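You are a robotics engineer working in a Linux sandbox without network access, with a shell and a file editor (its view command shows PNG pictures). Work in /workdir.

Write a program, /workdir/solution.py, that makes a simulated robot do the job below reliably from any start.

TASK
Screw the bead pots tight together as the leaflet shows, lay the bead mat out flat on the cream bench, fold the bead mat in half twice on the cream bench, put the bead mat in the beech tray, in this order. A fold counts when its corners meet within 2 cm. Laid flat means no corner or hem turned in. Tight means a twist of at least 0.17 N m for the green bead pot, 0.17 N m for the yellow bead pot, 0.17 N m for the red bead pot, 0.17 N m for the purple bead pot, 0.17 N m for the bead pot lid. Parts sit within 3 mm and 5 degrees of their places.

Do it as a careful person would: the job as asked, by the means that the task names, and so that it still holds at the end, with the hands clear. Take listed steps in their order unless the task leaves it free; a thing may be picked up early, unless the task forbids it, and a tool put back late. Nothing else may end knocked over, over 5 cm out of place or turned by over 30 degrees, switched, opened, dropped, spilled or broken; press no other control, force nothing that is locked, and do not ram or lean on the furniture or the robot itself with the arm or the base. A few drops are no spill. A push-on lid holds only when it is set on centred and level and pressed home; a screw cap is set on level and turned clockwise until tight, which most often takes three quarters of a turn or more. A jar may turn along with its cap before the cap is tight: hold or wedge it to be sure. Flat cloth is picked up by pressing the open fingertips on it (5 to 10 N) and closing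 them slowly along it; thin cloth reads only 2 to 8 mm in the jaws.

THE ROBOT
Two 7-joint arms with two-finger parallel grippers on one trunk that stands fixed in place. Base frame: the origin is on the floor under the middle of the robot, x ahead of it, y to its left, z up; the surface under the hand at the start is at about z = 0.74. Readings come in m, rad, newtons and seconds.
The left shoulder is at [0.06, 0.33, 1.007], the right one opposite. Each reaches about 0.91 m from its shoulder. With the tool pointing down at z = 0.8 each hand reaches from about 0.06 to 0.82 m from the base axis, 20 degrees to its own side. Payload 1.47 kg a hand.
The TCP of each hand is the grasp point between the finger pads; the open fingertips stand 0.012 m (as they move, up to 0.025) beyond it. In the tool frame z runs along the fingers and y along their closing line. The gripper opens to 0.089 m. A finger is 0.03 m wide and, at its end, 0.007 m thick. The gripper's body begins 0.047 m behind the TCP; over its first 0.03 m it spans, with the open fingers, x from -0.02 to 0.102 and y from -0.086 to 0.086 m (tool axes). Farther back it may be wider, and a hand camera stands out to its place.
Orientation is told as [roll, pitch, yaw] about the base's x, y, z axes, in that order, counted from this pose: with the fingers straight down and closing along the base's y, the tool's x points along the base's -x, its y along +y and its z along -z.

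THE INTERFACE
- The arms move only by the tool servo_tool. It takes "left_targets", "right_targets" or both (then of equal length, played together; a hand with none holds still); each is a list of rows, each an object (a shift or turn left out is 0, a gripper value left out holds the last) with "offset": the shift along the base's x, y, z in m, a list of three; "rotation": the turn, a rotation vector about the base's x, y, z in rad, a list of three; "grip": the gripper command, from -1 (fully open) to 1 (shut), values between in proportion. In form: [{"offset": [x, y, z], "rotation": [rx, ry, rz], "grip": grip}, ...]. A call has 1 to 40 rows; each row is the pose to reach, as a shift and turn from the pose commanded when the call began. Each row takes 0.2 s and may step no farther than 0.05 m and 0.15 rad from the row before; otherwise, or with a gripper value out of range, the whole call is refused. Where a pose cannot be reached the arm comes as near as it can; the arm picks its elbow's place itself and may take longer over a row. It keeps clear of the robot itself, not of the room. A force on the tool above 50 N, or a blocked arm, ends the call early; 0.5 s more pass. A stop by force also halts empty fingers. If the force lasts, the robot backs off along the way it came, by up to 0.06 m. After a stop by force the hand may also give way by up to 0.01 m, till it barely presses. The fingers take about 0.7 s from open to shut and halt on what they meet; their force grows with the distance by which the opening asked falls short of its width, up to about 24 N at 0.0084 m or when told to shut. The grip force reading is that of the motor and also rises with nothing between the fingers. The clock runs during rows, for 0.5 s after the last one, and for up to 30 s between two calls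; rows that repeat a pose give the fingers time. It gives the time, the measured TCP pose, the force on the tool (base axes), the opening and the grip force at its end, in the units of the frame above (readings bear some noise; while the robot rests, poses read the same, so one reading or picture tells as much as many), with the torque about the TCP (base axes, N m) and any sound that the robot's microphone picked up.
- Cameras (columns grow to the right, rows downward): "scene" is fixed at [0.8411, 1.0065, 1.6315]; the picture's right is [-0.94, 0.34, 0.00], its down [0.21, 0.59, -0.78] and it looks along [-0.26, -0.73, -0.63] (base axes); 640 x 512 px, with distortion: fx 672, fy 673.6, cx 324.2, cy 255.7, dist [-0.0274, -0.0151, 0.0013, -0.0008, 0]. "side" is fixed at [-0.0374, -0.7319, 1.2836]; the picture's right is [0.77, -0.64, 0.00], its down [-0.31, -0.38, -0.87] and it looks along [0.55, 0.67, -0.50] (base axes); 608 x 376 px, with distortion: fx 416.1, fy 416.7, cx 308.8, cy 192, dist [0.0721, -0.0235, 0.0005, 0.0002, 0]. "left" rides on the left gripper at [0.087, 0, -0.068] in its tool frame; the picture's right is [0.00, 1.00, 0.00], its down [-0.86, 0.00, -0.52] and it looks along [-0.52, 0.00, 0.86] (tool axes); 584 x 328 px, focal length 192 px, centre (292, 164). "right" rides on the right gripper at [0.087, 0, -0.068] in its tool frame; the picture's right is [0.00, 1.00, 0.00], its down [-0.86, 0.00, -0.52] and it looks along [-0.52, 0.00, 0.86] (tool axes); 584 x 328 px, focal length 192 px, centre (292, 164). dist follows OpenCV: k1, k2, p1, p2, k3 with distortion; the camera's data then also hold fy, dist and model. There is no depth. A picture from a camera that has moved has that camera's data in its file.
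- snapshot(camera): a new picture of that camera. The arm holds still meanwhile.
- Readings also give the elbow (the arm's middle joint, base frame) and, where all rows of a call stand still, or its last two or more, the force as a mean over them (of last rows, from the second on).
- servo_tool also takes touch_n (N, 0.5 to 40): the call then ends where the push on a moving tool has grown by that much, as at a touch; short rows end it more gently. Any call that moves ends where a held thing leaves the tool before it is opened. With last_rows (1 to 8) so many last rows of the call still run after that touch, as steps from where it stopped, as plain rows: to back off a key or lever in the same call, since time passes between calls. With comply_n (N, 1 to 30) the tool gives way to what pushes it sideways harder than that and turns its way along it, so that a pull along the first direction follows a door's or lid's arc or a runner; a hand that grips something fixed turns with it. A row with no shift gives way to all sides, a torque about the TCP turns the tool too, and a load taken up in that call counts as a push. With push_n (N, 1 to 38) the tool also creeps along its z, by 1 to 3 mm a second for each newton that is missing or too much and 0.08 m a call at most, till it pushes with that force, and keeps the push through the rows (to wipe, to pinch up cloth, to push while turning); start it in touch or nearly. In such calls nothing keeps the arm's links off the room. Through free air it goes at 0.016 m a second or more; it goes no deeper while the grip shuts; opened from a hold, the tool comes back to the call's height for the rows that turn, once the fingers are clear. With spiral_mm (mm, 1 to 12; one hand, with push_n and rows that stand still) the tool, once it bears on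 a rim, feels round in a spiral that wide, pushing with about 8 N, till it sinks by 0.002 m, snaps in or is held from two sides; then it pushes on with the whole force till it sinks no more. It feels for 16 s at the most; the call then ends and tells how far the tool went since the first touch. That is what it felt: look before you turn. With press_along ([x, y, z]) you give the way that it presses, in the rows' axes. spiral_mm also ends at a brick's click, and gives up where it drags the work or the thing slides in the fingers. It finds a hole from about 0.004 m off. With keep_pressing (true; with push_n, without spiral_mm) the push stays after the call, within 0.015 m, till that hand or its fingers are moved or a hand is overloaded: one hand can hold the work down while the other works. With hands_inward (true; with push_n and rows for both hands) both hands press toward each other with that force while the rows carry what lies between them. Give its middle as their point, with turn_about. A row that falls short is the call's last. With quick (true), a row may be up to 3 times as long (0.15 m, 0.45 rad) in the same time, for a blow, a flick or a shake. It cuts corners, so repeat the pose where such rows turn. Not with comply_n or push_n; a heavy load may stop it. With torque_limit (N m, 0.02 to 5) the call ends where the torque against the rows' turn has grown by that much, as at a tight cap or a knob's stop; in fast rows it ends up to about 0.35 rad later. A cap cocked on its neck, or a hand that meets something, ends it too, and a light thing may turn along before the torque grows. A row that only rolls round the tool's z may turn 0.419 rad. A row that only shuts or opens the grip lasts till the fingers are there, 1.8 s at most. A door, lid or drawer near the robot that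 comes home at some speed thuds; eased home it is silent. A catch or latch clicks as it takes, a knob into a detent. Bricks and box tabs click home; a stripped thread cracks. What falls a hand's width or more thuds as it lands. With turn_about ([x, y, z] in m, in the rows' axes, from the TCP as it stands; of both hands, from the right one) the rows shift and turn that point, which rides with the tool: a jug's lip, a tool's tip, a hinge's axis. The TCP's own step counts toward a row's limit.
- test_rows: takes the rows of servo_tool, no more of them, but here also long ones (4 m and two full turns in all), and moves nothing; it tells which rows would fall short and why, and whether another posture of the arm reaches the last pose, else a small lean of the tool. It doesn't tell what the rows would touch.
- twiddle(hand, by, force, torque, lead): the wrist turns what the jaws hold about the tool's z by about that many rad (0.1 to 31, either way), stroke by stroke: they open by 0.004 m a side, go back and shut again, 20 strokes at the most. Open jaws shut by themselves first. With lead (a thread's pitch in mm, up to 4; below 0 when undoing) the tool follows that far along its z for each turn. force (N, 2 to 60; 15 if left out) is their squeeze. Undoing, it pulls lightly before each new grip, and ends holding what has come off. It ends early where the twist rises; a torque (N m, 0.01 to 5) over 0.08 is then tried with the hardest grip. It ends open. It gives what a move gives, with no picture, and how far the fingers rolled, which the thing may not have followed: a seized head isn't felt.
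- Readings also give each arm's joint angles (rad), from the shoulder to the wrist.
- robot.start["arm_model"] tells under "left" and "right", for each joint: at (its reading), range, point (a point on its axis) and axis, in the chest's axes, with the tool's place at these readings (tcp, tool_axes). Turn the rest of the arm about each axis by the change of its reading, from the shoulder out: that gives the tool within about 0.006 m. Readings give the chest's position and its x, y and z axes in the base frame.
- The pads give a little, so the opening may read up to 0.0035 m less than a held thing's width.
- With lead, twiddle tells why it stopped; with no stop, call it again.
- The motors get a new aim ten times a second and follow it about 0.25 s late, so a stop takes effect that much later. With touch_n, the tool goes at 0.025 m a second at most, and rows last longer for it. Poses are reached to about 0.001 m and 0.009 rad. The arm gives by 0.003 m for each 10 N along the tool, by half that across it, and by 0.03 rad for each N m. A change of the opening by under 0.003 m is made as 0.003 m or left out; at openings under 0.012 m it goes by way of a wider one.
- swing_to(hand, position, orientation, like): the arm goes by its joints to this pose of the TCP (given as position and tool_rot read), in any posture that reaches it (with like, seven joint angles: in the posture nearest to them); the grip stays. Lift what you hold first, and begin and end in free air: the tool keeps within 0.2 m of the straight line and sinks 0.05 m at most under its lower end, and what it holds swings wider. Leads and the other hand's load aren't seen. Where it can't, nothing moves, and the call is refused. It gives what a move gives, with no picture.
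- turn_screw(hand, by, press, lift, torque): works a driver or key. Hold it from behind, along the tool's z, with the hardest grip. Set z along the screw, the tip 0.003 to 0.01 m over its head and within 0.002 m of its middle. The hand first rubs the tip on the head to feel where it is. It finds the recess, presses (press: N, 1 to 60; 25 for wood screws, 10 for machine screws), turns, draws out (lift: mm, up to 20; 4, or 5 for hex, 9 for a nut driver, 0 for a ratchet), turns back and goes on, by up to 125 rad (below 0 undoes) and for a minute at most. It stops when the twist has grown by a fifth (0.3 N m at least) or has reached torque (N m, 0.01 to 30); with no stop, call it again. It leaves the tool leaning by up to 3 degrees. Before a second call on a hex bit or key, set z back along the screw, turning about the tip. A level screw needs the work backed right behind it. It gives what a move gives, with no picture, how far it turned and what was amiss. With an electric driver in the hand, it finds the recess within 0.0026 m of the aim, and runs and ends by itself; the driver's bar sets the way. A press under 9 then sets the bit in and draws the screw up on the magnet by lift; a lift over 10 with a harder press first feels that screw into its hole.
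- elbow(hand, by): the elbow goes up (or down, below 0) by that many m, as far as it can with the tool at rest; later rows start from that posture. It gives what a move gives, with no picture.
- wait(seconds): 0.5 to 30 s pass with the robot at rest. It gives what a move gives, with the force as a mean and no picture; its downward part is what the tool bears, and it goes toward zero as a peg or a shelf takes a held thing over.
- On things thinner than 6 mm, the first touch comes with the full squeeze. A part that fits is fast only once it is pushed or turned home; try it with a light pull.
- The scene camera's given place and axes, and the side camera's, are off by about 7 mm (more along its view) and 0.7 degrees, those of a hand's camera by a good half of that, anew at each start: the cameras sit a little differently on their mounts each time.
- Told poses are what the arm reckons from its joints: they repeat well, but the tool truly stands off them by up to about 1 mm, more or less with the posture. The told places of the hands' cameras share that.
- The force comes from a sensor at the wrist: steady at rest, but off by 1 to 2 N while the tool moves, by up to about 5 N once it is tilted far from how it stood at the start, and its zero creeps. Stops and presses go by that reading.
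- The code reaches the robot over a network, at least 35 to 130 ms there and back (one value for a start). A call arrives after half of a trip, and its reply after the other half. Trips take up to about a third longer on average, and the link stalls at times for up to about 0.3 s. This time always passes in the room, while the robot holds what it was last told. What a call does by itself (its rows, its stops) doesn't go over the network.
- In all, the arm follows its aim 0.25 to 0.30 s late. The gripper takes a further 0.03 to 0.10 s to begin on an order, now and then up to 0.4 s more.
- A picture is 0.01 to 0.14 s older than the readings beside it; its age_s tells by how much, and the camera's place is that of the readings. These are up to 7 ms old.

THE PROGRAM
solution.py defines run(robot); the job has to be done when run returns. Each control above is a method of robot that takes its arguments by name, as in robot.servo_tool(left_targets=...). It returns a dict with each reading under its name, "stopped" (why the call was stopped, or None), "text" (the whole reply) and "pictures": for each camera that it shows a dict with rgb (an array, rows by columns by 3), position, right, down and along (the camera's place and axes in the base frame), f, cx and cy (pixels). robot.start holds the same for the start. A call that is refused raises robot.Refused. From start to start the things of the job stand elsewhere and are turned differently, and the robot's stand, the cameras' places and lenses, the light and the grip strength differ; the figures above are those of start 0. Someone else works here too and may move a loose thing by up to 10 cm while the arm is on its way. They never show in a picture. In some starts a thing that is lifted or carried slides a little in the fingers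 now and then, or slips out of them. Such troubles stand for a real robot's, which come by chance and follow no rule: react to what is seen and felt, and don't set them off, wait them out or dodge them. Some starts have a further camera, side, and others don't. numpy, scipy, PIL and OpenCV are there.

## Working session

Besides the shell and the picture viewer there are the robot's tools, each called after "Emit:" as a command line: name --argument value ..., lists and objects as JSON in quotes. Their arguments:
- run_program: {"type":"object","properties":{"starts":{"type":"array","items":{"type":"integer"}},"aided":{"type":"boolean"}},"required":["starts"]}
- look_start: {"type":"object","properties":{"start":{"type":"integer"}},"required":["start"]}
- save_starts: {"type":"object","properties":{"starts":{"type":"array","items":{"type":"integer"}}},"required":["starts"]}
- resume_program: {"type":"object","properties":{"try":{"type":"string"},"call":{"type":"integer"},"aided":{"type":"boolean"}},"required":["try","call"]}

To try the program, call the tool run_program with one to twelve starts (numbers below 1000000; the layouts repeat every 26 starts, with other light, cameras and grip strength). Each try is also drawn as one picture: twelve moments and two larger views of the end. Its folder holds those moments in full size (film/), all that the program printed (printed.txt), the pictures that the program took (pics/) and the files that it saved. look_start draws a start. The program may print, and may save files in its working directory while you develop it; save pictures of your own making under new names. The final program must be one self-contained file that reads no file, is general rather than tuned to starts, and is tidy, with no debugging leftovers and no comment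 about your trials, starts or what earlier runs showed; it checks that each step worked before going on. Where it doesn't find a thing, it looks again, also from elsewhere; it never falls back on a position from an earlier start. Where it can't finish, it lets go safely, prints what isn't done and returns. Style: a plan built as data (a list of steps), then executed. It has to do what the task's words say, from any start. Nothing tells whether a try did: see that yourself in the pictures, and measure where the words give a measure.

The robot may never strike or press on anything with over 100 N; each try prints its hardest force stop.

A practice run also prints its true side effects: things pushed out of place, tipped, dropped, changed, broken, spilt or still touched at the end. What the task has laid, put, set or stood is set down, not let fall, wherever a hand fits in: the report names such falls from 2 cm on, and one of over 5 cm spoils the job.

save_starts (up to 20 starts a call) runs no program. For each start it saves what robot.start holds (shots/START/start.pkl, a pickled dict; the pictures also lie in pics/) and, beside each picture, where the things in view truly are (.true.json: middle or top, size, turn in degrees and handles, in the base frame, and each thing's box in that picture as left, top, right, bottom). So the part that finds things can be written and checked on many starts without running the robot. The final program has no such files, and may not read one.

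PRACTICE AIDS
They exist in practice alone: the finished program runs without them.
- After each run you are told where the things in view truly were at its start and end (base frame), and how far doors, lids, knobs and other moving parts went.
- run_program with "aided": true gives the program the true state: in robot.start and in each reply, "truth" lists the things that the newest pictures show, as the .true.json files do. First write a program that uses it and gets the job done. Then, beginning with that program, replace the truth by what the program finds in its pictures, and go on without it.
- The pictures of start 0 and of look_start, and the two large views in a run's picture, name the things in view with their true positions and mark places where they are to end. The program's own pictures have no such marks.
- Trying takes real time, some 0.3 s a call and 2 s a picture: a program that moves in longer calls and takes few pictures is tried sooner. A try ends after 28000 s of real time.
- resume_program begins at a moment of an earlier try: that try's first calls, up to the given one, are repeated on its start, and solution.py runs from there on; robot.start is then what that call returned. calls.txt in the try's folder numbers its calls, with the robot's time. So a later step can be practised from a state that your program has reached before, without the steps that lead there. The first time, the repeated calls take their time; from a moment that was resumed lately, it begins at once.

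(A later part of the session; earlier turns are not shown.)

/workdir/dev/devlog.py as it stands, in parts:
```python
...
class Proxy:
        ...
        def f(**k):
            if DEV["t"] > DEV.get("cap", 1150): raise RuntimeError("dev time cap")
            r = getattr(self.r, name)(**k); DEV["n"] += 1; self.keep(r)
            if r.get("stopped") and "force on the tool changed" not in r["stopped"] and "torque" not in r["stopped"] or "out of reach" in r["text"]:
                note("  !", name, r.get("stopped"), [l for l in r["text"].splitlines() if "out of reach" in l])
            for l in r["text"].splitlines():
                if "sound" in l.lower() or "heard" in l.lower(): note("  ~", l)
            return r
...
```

```bash
cd /workdir/dev; f=/workdir/runs/078_start19/log.txt; grep -v "travel end" $f | awk -F'[][ ]' '$2>=226 && $2<=292' | cut -c1-190; grep -v "travel end" $f | awk -F'[][ ]' '$2>=368 && $2<=380' | cut -c1-190
```

```text
[231 480s] span 0.3035 [0.9, 1.0, 1.9, 3.6] 7 open 0.3 top 50 d01,23,03,12,02,13 [126, 114, 124, 74, 194, 50] [[511,368,2],[507,242,10],[470,180,27],[555,252,1]]
[233 487s] laid open 0.3 top 50 d01,23,03,12,02,13 [126, 114, 124, 74, 194, 50] [[511,368,2],[507,242,10],[470,180,27],[555,252,1]]
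[234 488s]   ! servo_tool stopped in row 3 (right hand): the force on the tool passed its limit at 51 N (the readings are from after the stop); the commanded pose is now the measured one []
[236 493s] travel right [([0.48, -0.13, 0.99], 0.0)]
[237 497s] travel left [([0.48, 0.13, 0.99], 0.0)]
[241 499s] mat area 0.333 True open 0.3 top 50 d01,23,03,12,02,13 [126, 114, 124, 74, 194, 50] [[511,368,2],[507,242,10],[470,180,27],[555,252,1]]
[241 499s] flat? 0.333 [ 29. 237.  10. 196.] 67 [1 0 1 0]
[241 499s] hems [(1.95, [50.0, 18.0], [53.0, -17.0]), (3.05, [53.0, 12.0], [53.0, -17.0])]
[241 499s] ACT hem
[241 499s] travel left [([0.487, 0.15, 0.838], 0.1)]
[242 501s] travel right [([0.509, -0.144, 0.838], 0.1)]
[247 510s] pinched {'left': (0.0048, 0.0356), 'right': (0.0064, 0.0367)}
[258 524s] span 0.2908 [0.7, 0.3, 0.9, 0.9] 8 open 0.3 top 50 d01,23,03,12,02,13 [126, 114, 124, 74, 194, 50] [[511,368,2],[507,242,10],[470,180,27],[555,252,1]]
[259 529s]   ! servo_tool stopped in row 23 (right hand): the force on the tool passed its limit at 50 N (the readings are from after the stop); the commanded pose is now the measured one []
[259 529s] setback a hand could not follow its way with the bead mat
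[263 533s] travel left [([0.559, 0.141, 0.99], 0.0)]
[264 535s] travel right [([0.559, -0.119, 0.99], 0.0)]
[268 538s] mat area 0.49 True open 0.3 top 50 d01,23,03,12,02,13 [126, 114, 124, 74, 194, 50] [[511,368,2],[507,242,10],[470,180,27],[555,252,1]]
[268 538s] flat? 0.49 [135.  73.  40. 105.] 18 [1 0 0 0]
[268 538s] hems [(1.54, [47.0, 15.0], [30.0, -13.0]), (1.82, [47.0, 15.0], [48.0, -16.0])]
[268 538s] ACT hem
[268 538s] travel right [([0.332, -0.114, 0.838], -0.5)]
[269 541s] travel left [([0.44, 0.138, 0.838], 2.6)]
[274 552s] pinched {'left': (0.0048, 0.0354), 'right': (0.0016, 0.0351)}
[286 568s] span 0.2763 [0.4, 0.4, 0.8, 1.2] 9 open 0.3 top 50 d01,23,03,12,02,13 [126, 114, 124, 74, 194, 50] [[511,368,2],[507,242,10],[470,180,27],[555,252,1]]
[288 573s] laid open 0.3 top 50 d01,23,03,12,02,13 [126, 114, 124, 74, 194, 50] [[511,368,2],[507,242,10],[470,180,27],[555,252,1]]
[289 574s]   ! servo_tool stopped in row 2 (right hand): the force on the tool passed its limit at 58 N (the readings are from after the stop); the commanded pose is now the measured one []
[291 578s] travel right [([0.5, -0.13, 0.99], 0.0)]
[292 580s] travel left [([0.5, 0.13, 0.99], 0.0)]
[369 730s] pinched {'right': (0.0029, 0.0334)}
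[375 738s] span 0.3736 [0.6, 0.2, 0.6] 3 open 0.3 top 50 d01,23,03,12,02,13 [126, 114, 124, 74, 194, 50] [[511,368,2],[507,242,10],[470,180,27],[555,252,1]]
[377 744s] laid open 0.3 top 50 d01,23,03,12,02,13 [126, 114, 124, 74, 194, 50] [[511,368,2],[507,242,10],[470,180,27],[555,252,1]]
[378 745s]   ! servo_tool stopped in row 3 (right hand): the force on the tool passed its limit at 69 N (the readings are from after the stop); the commanded pose is now the measured one []
[380 750s] travel right [([0.48, -0.13, 0.99], 0.0)]
```

```bash
cd /workdir/dev; cat src/50_worker.py; cat src/40_scene.py
```

```text
# ---------------------------------------------------------------- the worker

def other_side(side):
    return SIDES[1 - SIDES.index(side)]


class Worker:
    """The robot together with what it has learnt of the scene."""

    def __init__(self, robot):
        self.arms = Arms(robot)
        self.cameras = {side: Camera(robot.start["pictures"][side]) for side in SIDES}
        self.sightings, self.landmarks = [], {}
        self.scene = None
        self.hang = dict.fromkeys(SIDES, 0.0)
        self.pinches = {}
        self.trailing = np.zeros(2)

    def look(self, side):
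        view = View(self.arms.robot.snapshot(camera=side)["pictures"][side], self.cameras[side])
        if self.scene:
            view.hide(leaflet_corners(self.scene.leaflet))
        return view

    def balls(self, side):
        return hand_balls([self.arms.pose(side)], self.arms.opening(side), self.hang[side])[0]

    def travel(self, side, goal, settle=1):
        """Moves a hand through free air; returns why it stopped early, if it did."""
        arms = self.arms
        width = max(arms.opening(side), goal.width or 0.0)
        way = route(self.scene, side, arms.pose(side), goal, width, self.hang[side], self.balls(other_side(side)))
        if way is None:
            raise Setback(f"the {side} hand finds no free way")
        note("travel", side, [(p.at.round(3).tolist(), round(p.yaw, 1)) for p in way])  # dev
        way = [replace(pose, width=goal.width) for pose in way]
        stopped = arms.go(side, *way, step=0.04 - 0.05 * math.sqrt(self.hang[side]), settle=settle)
        if stopped == "out of reach" and arms.awkward(side) and not self.hang[side]:
            arms.resettle(side, self.rest_pose(side).at)
        note("   travel end", arms.read(side, "elbow"), arms.read(side, "joint angles"))  # dev
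        if not self.hang[side]:
            arms.raise_elbow(side)
        return stopped

    def rest_pose(self, side):
        outward = OUTWARD[side]
        aside = np.clip(outward * self.scene.bench.centre[1] + 0.55, 0.15, 0.6)
        return Pose(above((0.3, outward * aside), 0.23), outward * 0.9, width=FULL_OPENING)

    def rest(self, side):
        if dist(self.arms.at(side), self.rest_pose(side).at) > 0.03:
            self.travel(side, self.rest_pose(side), settle=0)

    def outline(self, view, part, guess):
        return Outline(view, self.scene.stack_of(part), guess)

    def outline_place(self, view, part, guess, reach=0.012):
        """The exact place of a part, or of the tower, that stands near a guess, or None."""
        xy, contrast = self.outline(view, part, guess).fit(reach)
        DEV["n"] > 13 and note("   fit", part.name, contrast)  # dev
        return xy if contrast > 0.17 and np.abs(xy - guess).max() < reach else None

    def add_sighting(self, view, part, xy):
        landmark = self.landmarks.setdefault(part, len(self.sightings))
        self.sightings.append(Sighting(view, landmark, xy, *self.outline(view, part, xy).stretches(xy)))

    def calibrate(self):
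        if self.sightings:
            places = calibrate(list(self.cameras.values()), self.sightings)
            self.scene.places.update({part: places[landmark] for part, landmark in self.landmarks.items()})

    def moved(self, part, xy=None):
        """Notes a part's new place, or that it has none."""
        self.landmarks.pop(part, None)
        self.scene.places.pop(part, None)
        if xy is not None:
            self.scene.places[part] = np.array(xy[:2])

    def recognise(self, views, part, grid):
        free = (self.scene.leaflet.outside(grid.points) > 0.01) & (self.scene.bench.outside(grid.points) < -0.012)
        return spot(views, self.scene.stack_of(part), grid, free)

    def keep_track(self, view, part):
        """Notes it if a view shows that a part was moved; returns how surely it shows the part."""
        last = self.scene.places[part]
        xy, sure = self.recognise([view], part, Grid.around(last, 0.16, 0.003))
        if dist(xy, last) > 0.03 and sure > 0.6:
            note("moved", part.name, last, xy, sure)  # dev
            self.moved(part, xy)
        return (xy, sure) if dist(xy, self.scene.places[part]) < 0.03 else (last, 0.0)

    def locate(self, side, part, close=False):
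        """Looks at a part from where the hand is and keeps track of its neighbours; returns its place or None."""
        view = self.look(side)
        for neighbour, xy in list(self.scene.places.items()):
            if neighbour is not part and dist(xy, self.arms.at(side)[:2]) < 0.2:
                self.keep_track(view, neighbour)
        for neighbour, xy in self.scene.places.items():
            if dist(xy, view.origin[:2]) < dist(self.scene.places[part], view.origin[:2]):
                view.hide(can_corners(xy, self.scene.height(neighbour)))
        if self.hang[side]:
            view.hide(can_corners(self.arms.at(side)[:2], 0.02) + (0, 0, self.arms.pose(side).height - self.hang[side]))
        xy = self.outline_place(view, part, self.scene.places[part], 0.009) if close else None
        if xy is None and not self.hang[side]:
            rough, sure = self.keep_track(view, part)
            xy = self.outline_place(view, part, rough, 0.014) if sure > 0.42 else None
        if xy is None:
            return None
        if dist(xy, self.scene.places[part]) > 0.005:
            self.moved(part, xy)
        self.add_sighting(view, part, xy)
        self.calibrate()
        self.scene.places[part] = self.outline(view, part, xy).fit(0.004)[0]
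        return self.scene.places[part]

    def lookouts(self):
        """Poses from which the hands, between them, see the whole bench."""
        near, middle = self.scene.bench.low[0], self.scene.bench.centre[1]
        for forward, aside in ((0.2, 0.3), (0.2, 0.0), (0.2, -0.3), (0.36, 0.42), (0.36, -0.42), (0.08, 0.12)):
            xy = np.array([near + forward, middle + aside])
            side = "left" if xy[1] > -0.02 else "right"
            while not reaches(side, Pose(above(xy, 0.22), 0.0)):
                xy += 0.02 * unit(SHOULDER[side][:2] - xy)
            yield side, Pose(above(xy, 0.22), bearing(side, xy) + OUTWARD[side] * 0.1, 0.15, FULL_OPENING)

    def search(self, part):
        """Looks round the bench till a part is seen."""
        for side in SIDES:
            if self.arms.pose(side).height < 0.2:
                self.arms.go(side, self.arms.pose(side).over(self.arms.at(side), 0.21))
        views, grid = [], Grid(self.scene.bench.low, self.scene.bench.high, 0.003)
        for side, pose in self.lookouts():
            self.rest(other_side(side))
            self.travel(side, pose)
            views.append(self.look(side))
            xy, sure = self.recognise(views, part, grid)
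            note("search", part.name, xy, sure)  # dev
            if sure > 0.62:
                break
        if sure < 0.35:
            raise Trouble(f"the {part.name} is nowhere to be seen")
        self.moved(part, xy)

    def map_mat(self, views):
        """Notes where the heaped mat lies."""
        scene = self.scene
        covered = fused(views, scene.grid, mat_share, 0.02)[0] > 0.45
        if BLUE in scene.places:
            covered &= np.linalg.norm(scene.grid.points - scene.places[BLUE], axis=-1) > 0.036
        scene.note_mat(largest_patch(covered & (scene.leaflet.outside(scene.grid.points) > 0)))


def survey(worker):
    """Looks over the bench from several sides, finds the things and calibrates the hands' cameras."""
    arms = worker.arms
    views = [View(arms.robot.start["pictures"][side], worker.cameras[side]) for side in SIDES]
    middle = (arms.at("left")[1] + arms.at("right")[1]) / 2 - 0.04
    for side in SIDES:
        if arms.awkward(side):
            arms.resettle(side, arms.at(side) + (-0.03, OUTWARD[side] * 0.08, 0.05))
    for shift in (0.0, 0.08, -0.08):
        arms.follow({side: [Pose(above((0.42, middle + shift + OUTWARD[side] * 0.3), 0.27), 0.0, 0.25, FULL_OPENING)]
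                     for side in SIDES}, settle=1)
        views += [worker.look(side) for side in SIDES]
        arms.follow({side: [Pose(above((0.47, middle + shift - 0.04 + OUTWARD[side] * 0.2), 0.17), OUTWARD[side] * 0.8)]
                     for side in SIDES})
        for turn in (2.2, 1.7):
            arms.roll({side: OUTWARD[side] * turn for side in SIDES}, settle=1)
            views += [worker.look(side) for side in SIDES]
        arms.roll({side: OUTWARD[side] * -2.9 for side in SIDES})
        bench = find_bench(views)
        leaflet, tray = (find(views, bench) if bench else None for find in (find_leaflet, find_tray))
        if leaflet and tray:
            break
    else:
        raise Trouble("the bench, the leaflet or the tray is not to be seen")
    worker.scene = Scene(bench, leaflet, tray)
    find_parts(worker, views)
    for part in TOWER:
        if part not in worker.scene.places:
            worker.search(part)


def find_parts(worker, views):
    """Notes where some views show the pots, the lid and the mat."""
    bench = worker.scene.bench
    for view in views:
        view.hide(leaflet_corners(worker.scene.leaflet))
    for part in TOWER:
        xy, sure = worker.recognise(views, part, Grid(bench.low, bench.high, 0.003))
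        note("survey", part.name, xy, sure, off(part, xy))  # dev
        if sure > 0.45:
            worker.moved(part, xy)
            for view in views:
                if (exact := worker.outline_place(view, part, xy)) is not None:
                    worker.add_sighting(view, part, exact)
    worker.calibrate()
    worker.map_mat(views)


# ---------------------------------------------------------------- room to move

# Balls that cover a hand, in tool axes: x, y, z, radius, and the share of the opening that adds to y.
HAND_BALLS = np.array(
    [(x, sign * y, z, radius, sign * 0.5) for sign in (1, -1) for x, y, z, radius in (
        (0.009, 0.005, 0.016, 0.006), (-0.009, 0.005, 0.016, 0.006), (0.008, 0.007, 0.002, 0.009),
        (-0.008, 0.007, 0.002, 0.009), (0.0, 0.014, -0.022, 0.018), (0.0, 0.026, -0.048, 0.020))]
    + [(x, y, -0.072, 0.026, 0.0) for x in (0.04, 0.078) for y in (-0.02, 0.02)]
    + [(0.0, y, -0.075, 0.028, 0.0) for y in (-0.04, 0.0, 0.04)]
    + [(-0.032, y, -0.098, 0.024, 0.0) for y in (-0.015, 0.015)]
    + [(0.0, 0.0, z, 0.047, 0.0) for z in (-0.135, -0.17, -0.21, -0.25)])
MARGIN = 0.014
MAT_HEIGHT = 0.065


def hand_balls(poses, width, hang=0.0):
    """Balls (x, y, z, radius) that cover a hand at each pose, with a round load that hangs so far under it."""
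    at = np.array([pose.at for pose in poses])[:, None]
    axes = Rotation.from_euler("xyz", [pose.angles for pose in poses]).as_matrix() @ TOOL_DOWN
    centres = at + (HAND_BALLS[:, :3] + np.outer(HAND_BALLS[:, 4], (0, width, 0))) @ axes.transpose(0, 2, 1)
    radii = HAND_BALLS[:, 3]
    if hang:
        rims = np.array([(*(POT_RADIUS * toward(angle)), -depth) for angle in np.arange(10) * math.tau / 10
                         for depth in np.arange(hang, 0.0, -0.03)])
        centres, radii = np.concatenate([centres, at + rims], 1), np.concatenate([radii, np.full(len(rims), 0.001)])
    return np.concatenate([centres, np.broadcast_to(radii[:, None], (*centres.shape[:2], 1))], -1)


def apart(balls, others):
    """The gap between each ball of one set and each of another."""
    return np.linalg.norm(balls[..., None, :3] - others[:, :3], axis=-1) - balls[..., 3:] - others[:, 3]


def prism_gap(aside, over):
    """The distance from an upright solid, given that from its side and that from its top."""
    return np.hypot(np.maximum(aside, 0), np.maximum(over, 0)) + np.minimum(np.maximum(aside, over), 0)


class Scene:
    """What is known of the things on the bench. The tower is listed under its lowest part."""

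    def __init__(self, bench, leaflet, tray):
        self.bench, self.leaflet, self.tray = bench, leaflet, tray
        self.grid = Grid(bench.low, bench.high, 0.005)
        self.from_mat = np.ones(self.grid.points.shape[:2])
        self.mat_at = bench.centre - (0.1, 0.0)
        self.places = {}
        self.stack = [BLUE]

    def note_mat(self, covered):
        if covered.any():
            self.from_mat = ndimage.distance_transform_edt(~covered) * self.grid.cell
            self.mat_at = self.grid.points[covered].mean(0)

    def stack_of(self, part):
        return self.stack if part is BLUE else [part]

    def top_of(self, part):
        """The topmost part of what stands in this part's place, and the height of its foot."""
        return levels(self.stack_of(part))[0]

    def height(self, part):
        top, foot = self.top_of(part)
        return foot + top.height

    def gap(self, balls, ignore=None):
        """Each ball's distance from the nearest hard thing."""
        xy, height = balls[..., :2], balls[..., 2] - BENCH_Z
        depth, across = np.moveaxis(self.leaflet.local(xy), -1, 0)
        face = 0.86 * (0.6 * height - depth - LEAFLET_DEPTH / 2)
        gaps = [prism_gap(prism_gap(np.abs(across) - LEAFLET_WIDTH / 2, face), height - LEAFLET_HEIGHT),
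                prism_gap(self.tray.outside(xy), height - TRAY_HEIGHT)]
        gaps += [prism_gap(np.linalg.norm(xy - place, axis=-1) - POT_RADIUS, height - self.height(part))
                 for part, place in self.places.items() if part is not ignore]
        return np.min(gaps, axis=0) - balls[..., 3]

    def mat_gap(self, balls):
        aside = self.grid.value(self.from_mat, np.clip(balls[..., :2], self.grid.low, self.grid.points[-1, -1]))
        return prism_gap(aside, balls[..., 2] - BENCH_Z - MAT_HEIGHT) - balls[..., 3]

    def room(self, xy, ignore=None):
        """How far a place is from other things and from the bench's edge."""
        low = np.concatenate([above(xy, 0.0), np.zeros((*xy.shape[:-1], 1))], -1)
        return np.min([self.gap(low, ignore), self.mat_gap(low), -self.bench.outside(xy)], axis=0)


def ways(start, goal):
    """Lists of poses that lead from one pose to another: straight, or level by way of one point."""
    yield [goal]
    rings = [end.at[:2] + radius * toward(angle) for end, radius in ((goal, 0.11), (goal, 0.17), (start, 0.13))
             for angle in np.arange(10) * math.tau / 10]
    for level in (0.0, 0.035, 0.065, 0.11, 0.17, 0.23):
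        level += min(start.height, goal.height)
        first, second = max(level, start.height), max(level, goal.height)
        for via in (start.at[:2], goal.at[:2], *rings):
            for turned in (goal, start):
                yield [start.over(start.at, first), turned.over(via, first), turned.over(via, second),
                       goal.over(goal.at, second), goal]


def way_cost(start, way, loaded):
    """Its length; with a load, the stretches count more the higher they run."""
    return sum((dist(a.at, b.at) + 0.03 * dist(a.angles, b.angles)) * (1 + loaded * 12 * (a.height + b.height))
               for a, b in zip([start, *way], way))


def route(scene, side, start, goal, width, hang, other):
    """The cheapest way that keeps clear of the things and of the balls of the other hand, or None."""
    def gaps(poses):
        balls = hand_balls(poses, width, hang)
        return np.stack([scene.gap(balls).min(1), scene.mat_gap(balls).min(1), apart(balls, other).min((1, 2)) - 0.02])

    ends = gaps([start, goal])
    for way in sorted(ways(start, goal), key=lambda way: way_cost(start, way, bool(hang))):
        if not all(pose.at[0] > 0.2 and reaches(side, pose) for pose in way[1:-1]):
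            continue
        poses = [pose for a, b in zip([start, *way], way) for pose in a.blend(b, a.steps_to(b, 0.015, 0.2))]
        away = np.array([[dist(pose.at, end.at) for pose in poses] for end in (start, goal)])
        needed = np.minimum(MARGIN, (ends[:, :, None] + 0.15 * np.maximum(away - 0.04, 0)).min(1) - 0.002)
        if (gaps(poses) >= needed).all():
            return way
    return None
```

```bash
cd /workdir/dev; rm -f /workdir/view/s.png; grep -E " tray " /workdir/runs/078_start19/log.txt | cut -c1-150; sed -n '230,236p;287,291p' /workdir/runs/078_start19/calls.txt | cut -c1-260; python3 - <<'EOF'
import cv2, numpy as np, os, json
d='/workdir/runs/078_start19/pics/'
L=[f for f in sorted(os.listdir(d)) if f.endswith('png')]
a=[f for f in L if 238<=int(f[:3])<=241]; b=[f for f in L if 292<=int(f[:3])<=297]
print(a,b)
ims=[cv2.resize(cv2.imread(d+n),(584,328)) for n in ([f for f in a if 'right' in f][0],[f for f in b if 'right' in f][0])]
cv2.imwrite('/workdir/view/s.png', np.hstack(ims))
EOF
```

```text
[133 277s] tray [ 0.457 -0.409] -0.227 [0.456, -0.407, 0.752] -104.0
230 480.4 s servo_tool
231 480.5 s snapshot
232 486.7 s servo_tool
233 486.8 s snapshot
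234 487.9 s servo_tool
235 492.0 s servo_tool
236 493.2 s servo_tool
287 573.2 s servo_tool
288 573.2 s snapshot
289 574.4 s servo_tool
290 577.2 s servo_tool
291 578.4 s servo_tool
[] ['295_scene.png']Traceback (most recent call last):
  File "<stdin>", line 6, in <module>
IndexError: list index out of range
```

View /workdir/view/s.png

```text
The path /workdir/view/s.png does not exist. Please provide a valid path.
```

```bash
cd /workdir/dev; python3 - <<'EOF'
import cv2, numpy as np, os, json
d='/workdir/runs/078_start19/pics/'
L=[f for f in sorted(os.listdir(d)) if f.endswith('png')]
print(L[:3], L[-40:])
EOF
ls /workdir/runs/078_start19 | tr '\n' ' '
```

```text
['000_left.png', '000_right.png', '000_scene.png'] ['246_scene.png', '248_scene.png', '251_right.png', '267_scene.png', '269_scene.png', '276_left.png', '277_right.png', '295_scene.png', '304_left.png', '305_right.png', '324_scene.png', '326_scene.png', '334_left.png', '335_right.png', '354_scene.png', '356_scene.png', '364_left.png', '365_right.png', '380_scene.png', '382_scene.png', '389_left.png', '390_right.png', '400_scene.png', '402_scene.png', '405_right.png', '416_scene.png', '418_scene.png', '426_left.png', '427_right.png', '431_right.png', '448_scene.png', '450_scene.png', '458_left.png', '459_right.png', '475_scene.png', '477_scene.png', '484_left.png', '485_right.png', '487_left.png', '488_right.png']
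calls.txt film film.png log.txt m062.png m074.png m102.png m106.png m130.png m138.png m156.png m161.png m186.png m201.png m216.png m241.png m268.png m297.png m326.png m350.png m364.png m386.png m390.png m417.png m443.png o062.npz o074.npz o102.npz o130.npz o138.npz o156.npz o161.npz o186.npz o201.npz o216.npz o241.npz o268.npz o297.npz o326.npz o350.npz o364.npz o386.npz o417.npz o443.npz pics printed.txt solution.py 
```

```bash
cd /workdir/dev; python3 - <<'EOF'
import cv2, numpy as np, os, json
d='/workdir/runs/078_start19/pics/'
ims=[cv2.resize(cv2.imread(d+n),(584,328)) for n in ('277_right.png','305_right.png')]
cv2.imwrite('/workdir/view/s.png', np.hstack(ims))
EOF
```

```text
(no output)
```

View /workdir/view/s.png

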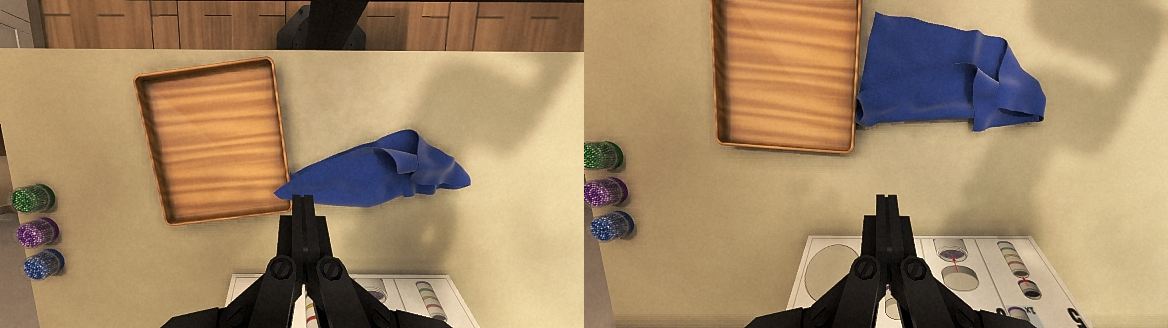

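```bash
cd /workdir/dev; f=/workdir/runs/078_start19/log.txt; grep -v "travel" $f | awk -F'[][ ]' '$2>=130 && $2<=205' | cut -c1-150; python3 - <<'EOF'
import cv2, numpy as np, os, json
d='/workdir/runs/078_start19/pics/'
L=[f for f in sorted(os.listdir(d)) if f.endswith('scene.png') and 100<int(f[:3])<270]
print(L)
ims=[cv2.putText(cv2.resize(cv2.imread(d+n)[100:420,60:620],(392,224)),n[:3],(5,15),0,.5,(0,0,255),1) for n in L[:12]]
while len(ims)%3: ims.append(ims[0]*0)
cv2.imwrite('/workdir/view/s.png', np.vstack([np.hstack(ims[i:i+3]) for i in range(0,len(ims),3)]))
EOF
```

```text
[130 273s] mat area 0.986 True open 0.3 top 50 d01,23,03,12,02,13 [126, 114, 124, 74, 194, 50] [[511,368,2],[507,242,10],[470,180,27],[555,252,1]]
[130 273s] flat? 0.986 [ 6. 10.  4.  4.] 7 [0 0 0 0]
[130 273s] STEP fold the bead mat once
[133 277s] tray [ 0.457 -0.409] -0.227 [0.456, -0.407, 0.752] -104.0
[138 282s] mat area 0.984 True open 0.3 top 50 d01,23,03,12,02,13 [126, 114, 124, 74, 194, 50] [[511,368,2],[507,242,10],[470,180,27],[555,252,1]]
[144 307s] pinched {'left': (0.0026, 0.0343), 'right': (0.0026, 0.0338)}
[147 307s] lopsided [0. 4.] [0, 0]
[150 315s] drawn Q[[0,0,0],[0,0,0],[0,0,0]] 
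[151 318s] STEP fold the bead mat again
[156 325s] mat area 0.52 True open 0.3 top 50 d01,23,03,12,02,13 [126, 114, 124, 74, 194, 50] [[511,368,2],[507,242,10],[470,180,27],[555,252,1]]
[156 325s] folded? [1.  7.2] 0.52 5 Q[[0,0,0],[0,0,0],[0,0,0]] GAP 194
[156 325s] SETBACK gross
[156 325s] STEP lay the bead mat out flat
[161 328s] mat area 0.521 True open 0.3 top 50 d01,23,03,12,02,13 [126, 114, 124, 74, 194, 50] [[511,368,2],[507,242,10],[470,180,27],[555,252,1]]
[161 328s] flat? 0.521 [  2. 119.  -1. 127.] 5 [0 0 0 0]
[161 328s] hems [(0.22, [42.0, 4.0], [38.0, -31.0]), (1.18, [54.0, 3.0], [51.0, -32.0])]
[161 328s] ACT hem
[163 333s]    elbow left [0.2562 0.3639 1.2289] [-0.424  0.658  1.244  2.075 -0.771  0.983 -2.044]
[164 334s]    elbow left [0.1931 0.2959 1.271 ] [-0.017  0.335  0.752  2.119 -0.316  0.799 -2.351]
[168 342s] pinched {'left': (0.0026, 0.0353), 'right': (0.0067, 0.0376)}
[176 354s] span 0.2746 [1.0, 0.2, 0.4, 1.9] 5 open 0.3 top 50 d01,23,03,12,02,13 [126, 114, 124, 74, 194, 50] [[511,368,2],[507,242,10],[470,180,27],[
[178 358s] laid open 0.3 top 50 d01,23,03,12,02,13 [126, 114, 124, 74, 194, 50] [[511,368,2],[507,242,10],[470,180,27],[555,252,1]]
[186 369s] mat area 0.469 True open 0.3 top 50 d01,23,03,12,02,13 [126, 114, 124, 74, 194, 50] [[511,368,2],[507,242,10],[470,180,27],[555,252,1]]
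[186 369s] flat? 0.469 [ 10. 120.  54. 114.] 21 [0 0 0 0]
[186 369s] ACT diagonal
[192 395s] pinched {'left': (0.0013, 0.0555)}
[193 400s]   ! servo_tool stopped in row 24 (left hand): the held thing left the tool; the commanded pose is now the measured one []
[193 400s] setback the bead mat slipped from the fingers
[195 402s]   ! servo_tool None ['left hand out of reach, approached as far as the arm can: row 1 (row 1: the arm is stretched; short by 0.022 m and 0.
[201 414s] mat area 0.184 True open 0.3 top 50 d01,23,03,12,02,13 [126, 114, 124, 74, 194, 50] [[511,368,2],[507,242,10],[470,180,27],[555,252,1]]
[201 414s] flat? 0.184 [238. 110. 224. 142.] 34 [1 0 0 1]
[201 414s] hems [(4.4, [40.0, -13.0], [51.0, -23.0]), (5.35, [40.0, -13.0], [53.0, -14.0])]
[201 414s] ACT diagonal
['116_scene.png', '118_scene.png', '146_scene.png', '148_scene.png', '177_scene.png', '180_scene.png', '208_scene.png', '210_scene.png', '246_scene.png', '248_scene.png', '267_scene.png', '269_scene.png']
```

View /workdir/view/s.png

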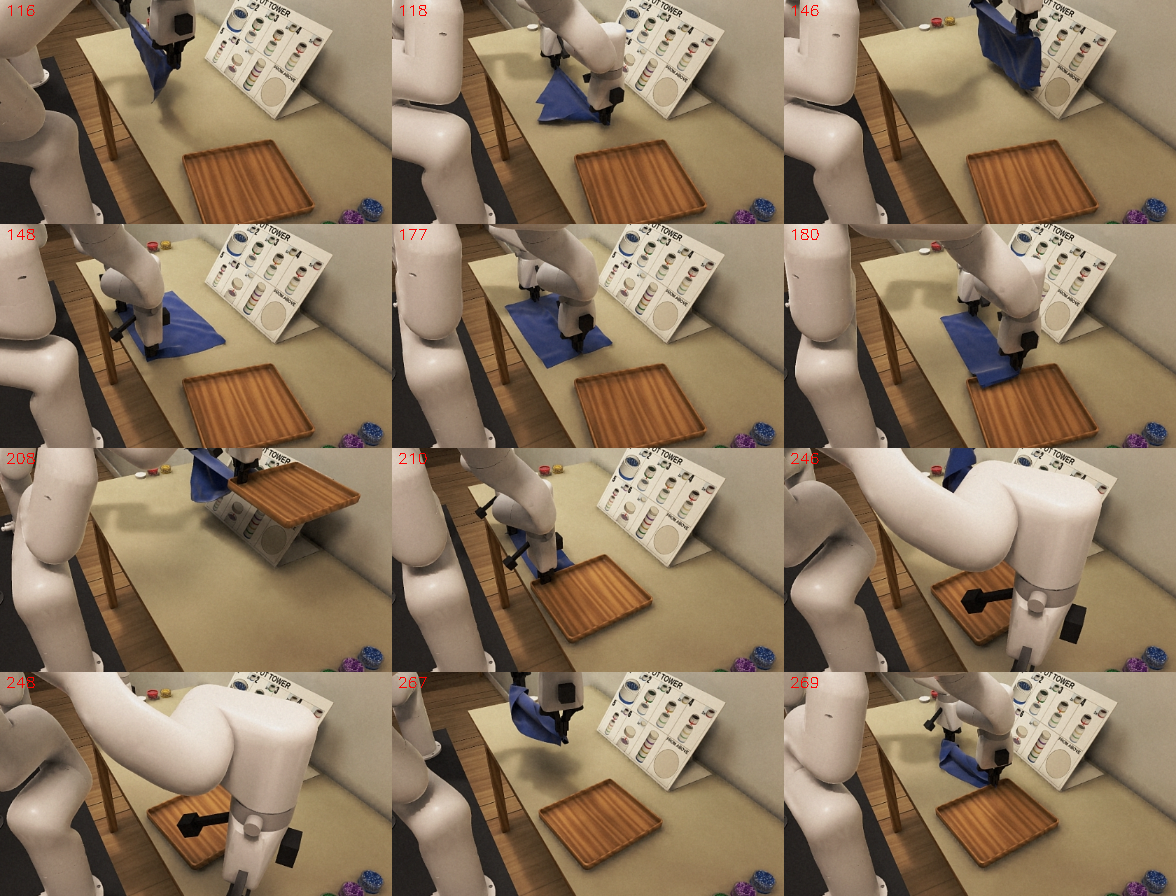

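```bash
cd /workdir/dev; grep -n "class Box" -A32 src/30_find.py | head -60; f=/workdir/runs/078_start3/log.txt; grep -v "travel end" $f | awk -F'[][ ]' '$2>=408 && $2<=450' | cut -c1-170; rm -f /workdir/view/s.png; python3 - <<'EOF'
import cv2, numpy as np, os, json
d='/workdir/runs/078_start3/pics/'
L=[f for f in sorted(os.listdir(d)) if f.endswith('right.png')]
print(L[-14:])
EOF
```

```text
4:class Box:
5-    """A rectangle on the bench plane; the first of its sizes runs along its yaw."""
6-    centre: np.ndarray
7-    size: np.ndarray
8-    yaw: float = 0.0
9-
10-    def local(self, xy):
11-        return (np.asarray(xy)[..., :2] - self.centre) @ np.array([toward(self.yaw), toward(self.yaw + math.pi / 2)]).T
12-
13-    def outside(self, xy):
14-        """The distance from the rim, below zero within."""
15-        over = np.abs(self.local(xy)) - self.size / 2
16-        return np.linalg.norm(np.maximum(over, 0), axis=-1) + np.minimum(over.max(-1), 0)
17-
18-    def place(self, local):
19-        return self.centre + np.asarray(local) @ np.array([toward(self.yaw), toward(self.yaw + math.pi / 2)])
20-
21-    @property
22-    def corners(self):
23-        return self.place(np.array([(1, 1), (-1, 1), (-1, -1), (1, -1)]) * self.size / 2)
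24-
25-    @property
26-    def low(self):
27-        return self.centre - self.size / 2
28-
29-    @property
30-    def high(self):
31-        return self.centre + self.size / 2
32-
33-
34-def fused(views, grid, image, height=0.0):
35-    """The mean over the views of image(view) on the grid, and how many views see each cell."""
36-    points = above(grid.points, height)
[410 728s] mat area 0.994 True open 0.98 top 15 d01,23,03,12,02,13 [348, 343, 241, 241, 428, 414] [[708,197,3],[678,-150,1],[438,-135,10],[468,207,15]]
[410 728s] flat? 0.994 [ 9. 14. 12.  6.] 10 [0 0 0 0]
[410 728s] STEP fold the bead mat once
[410 728s] travel right [([0.621, -0.541, 0.99], -0.4)]
[413 733s] tray [ 0.647 -0.57 ] 0.314 [0.648, -0.572, 0.752] -73.0
[413 733s] travel left [([0.6, 0.172, 0.99], 0.0)]
[414 734s] travel right [([0.602, -0.114, 0.99], 0.0)]
[418 738s] mat area 0.993 True open 0.98 top 15 d01,23,03,12,02,13 [348, 343, 241, 241, 428, 414] [[708,197,3],[678,-150,1],[438,-135,10],[468,207,15]]
[418 738s] travel right [([0.556, -0.119, 0.838], -1.7)]
[419 742s] travel left [([0.58, 0.18, 0.838], 1.5)]
[424 758s] pinched {'left': (0.0022, 0.0323), 'right': (0.0019, 0.0324)}
[427 758s] lopsided [-3. 10.] [8, 3]
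[430 768s] drawn L[6,-11,16]R[-6,-19,15][[478,-162,1],[535,-485,1]] rim b0/1 t16/16
[431 770s] STEP fold the bead mat again
[431 770s] travel left [([0.3, 0.36, 0.97], 0.9)]
[432 774s] travel right [([0.608, -0.326, 0.99], 0.0)]
[435 778s] mat area 0.524 True open 0.49 top 41 d01,23,03,12,02,13 [328, 333, 20, 28, 345, 318] [[477,-163,1],[535,-486,1],[529,-503,22],[484,-173,17]]
[435 778s] folded? [15.5  3.9] 0.524 20 L[7,-10,16]R[-6,-17,21] GAP 28
[435 778s] travel right [([0.634, -0.504, 0.9], -0.3)]
[438 782s] end overhang 0.0152 held 0.0183 rim b1/1 t15/22
[438 782s] travel right [([0.582, -0.501, 0.864], -3.0)]
[442 792s] floor -0.0007 1.7
[444 793s] closeup open 0.49 top 41 d01,23,03,12,02,13 [328, 333, 20, 28, 345, 318] [[477,-163,1],[535,-486,1],[529,-503,22],[484,-173,17]]
[446 796s] scooped right 0.001 0.0019 [ 0.  -0.5  0.2] L[7,-10,16]R[-4,-20,32][[477,-163,1],[534,-483,1]] rim b-3/1 t15/33
[448 803s] turned 0.8 Q[[7,-11,15],[10,-4,11],[12,-155,4]]
['357_right.png', '378_right.png', '408_right.png', '439_right.png', '450_right.png', '454_right.png', '459_right.png', '467_right.png', '476_right.png', '479_right.png', '485_right.png', '504_right.png', '507_right.png', '518_right.png']
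```

```bash
cd /workdir/dev; python3 - <<'EOF'
import cv2, numpy as np, os, json
d='/workdir/runs/078_start3/pics/'
ims=[cv2.resize(cv2.imread(d+n),(584,328)) for n in ('479_right.png','485_right.png')]
cv2.imwrite('/workdir/view/s.png', np.hstack(ims))
EOF
```

```text
(no output)
```

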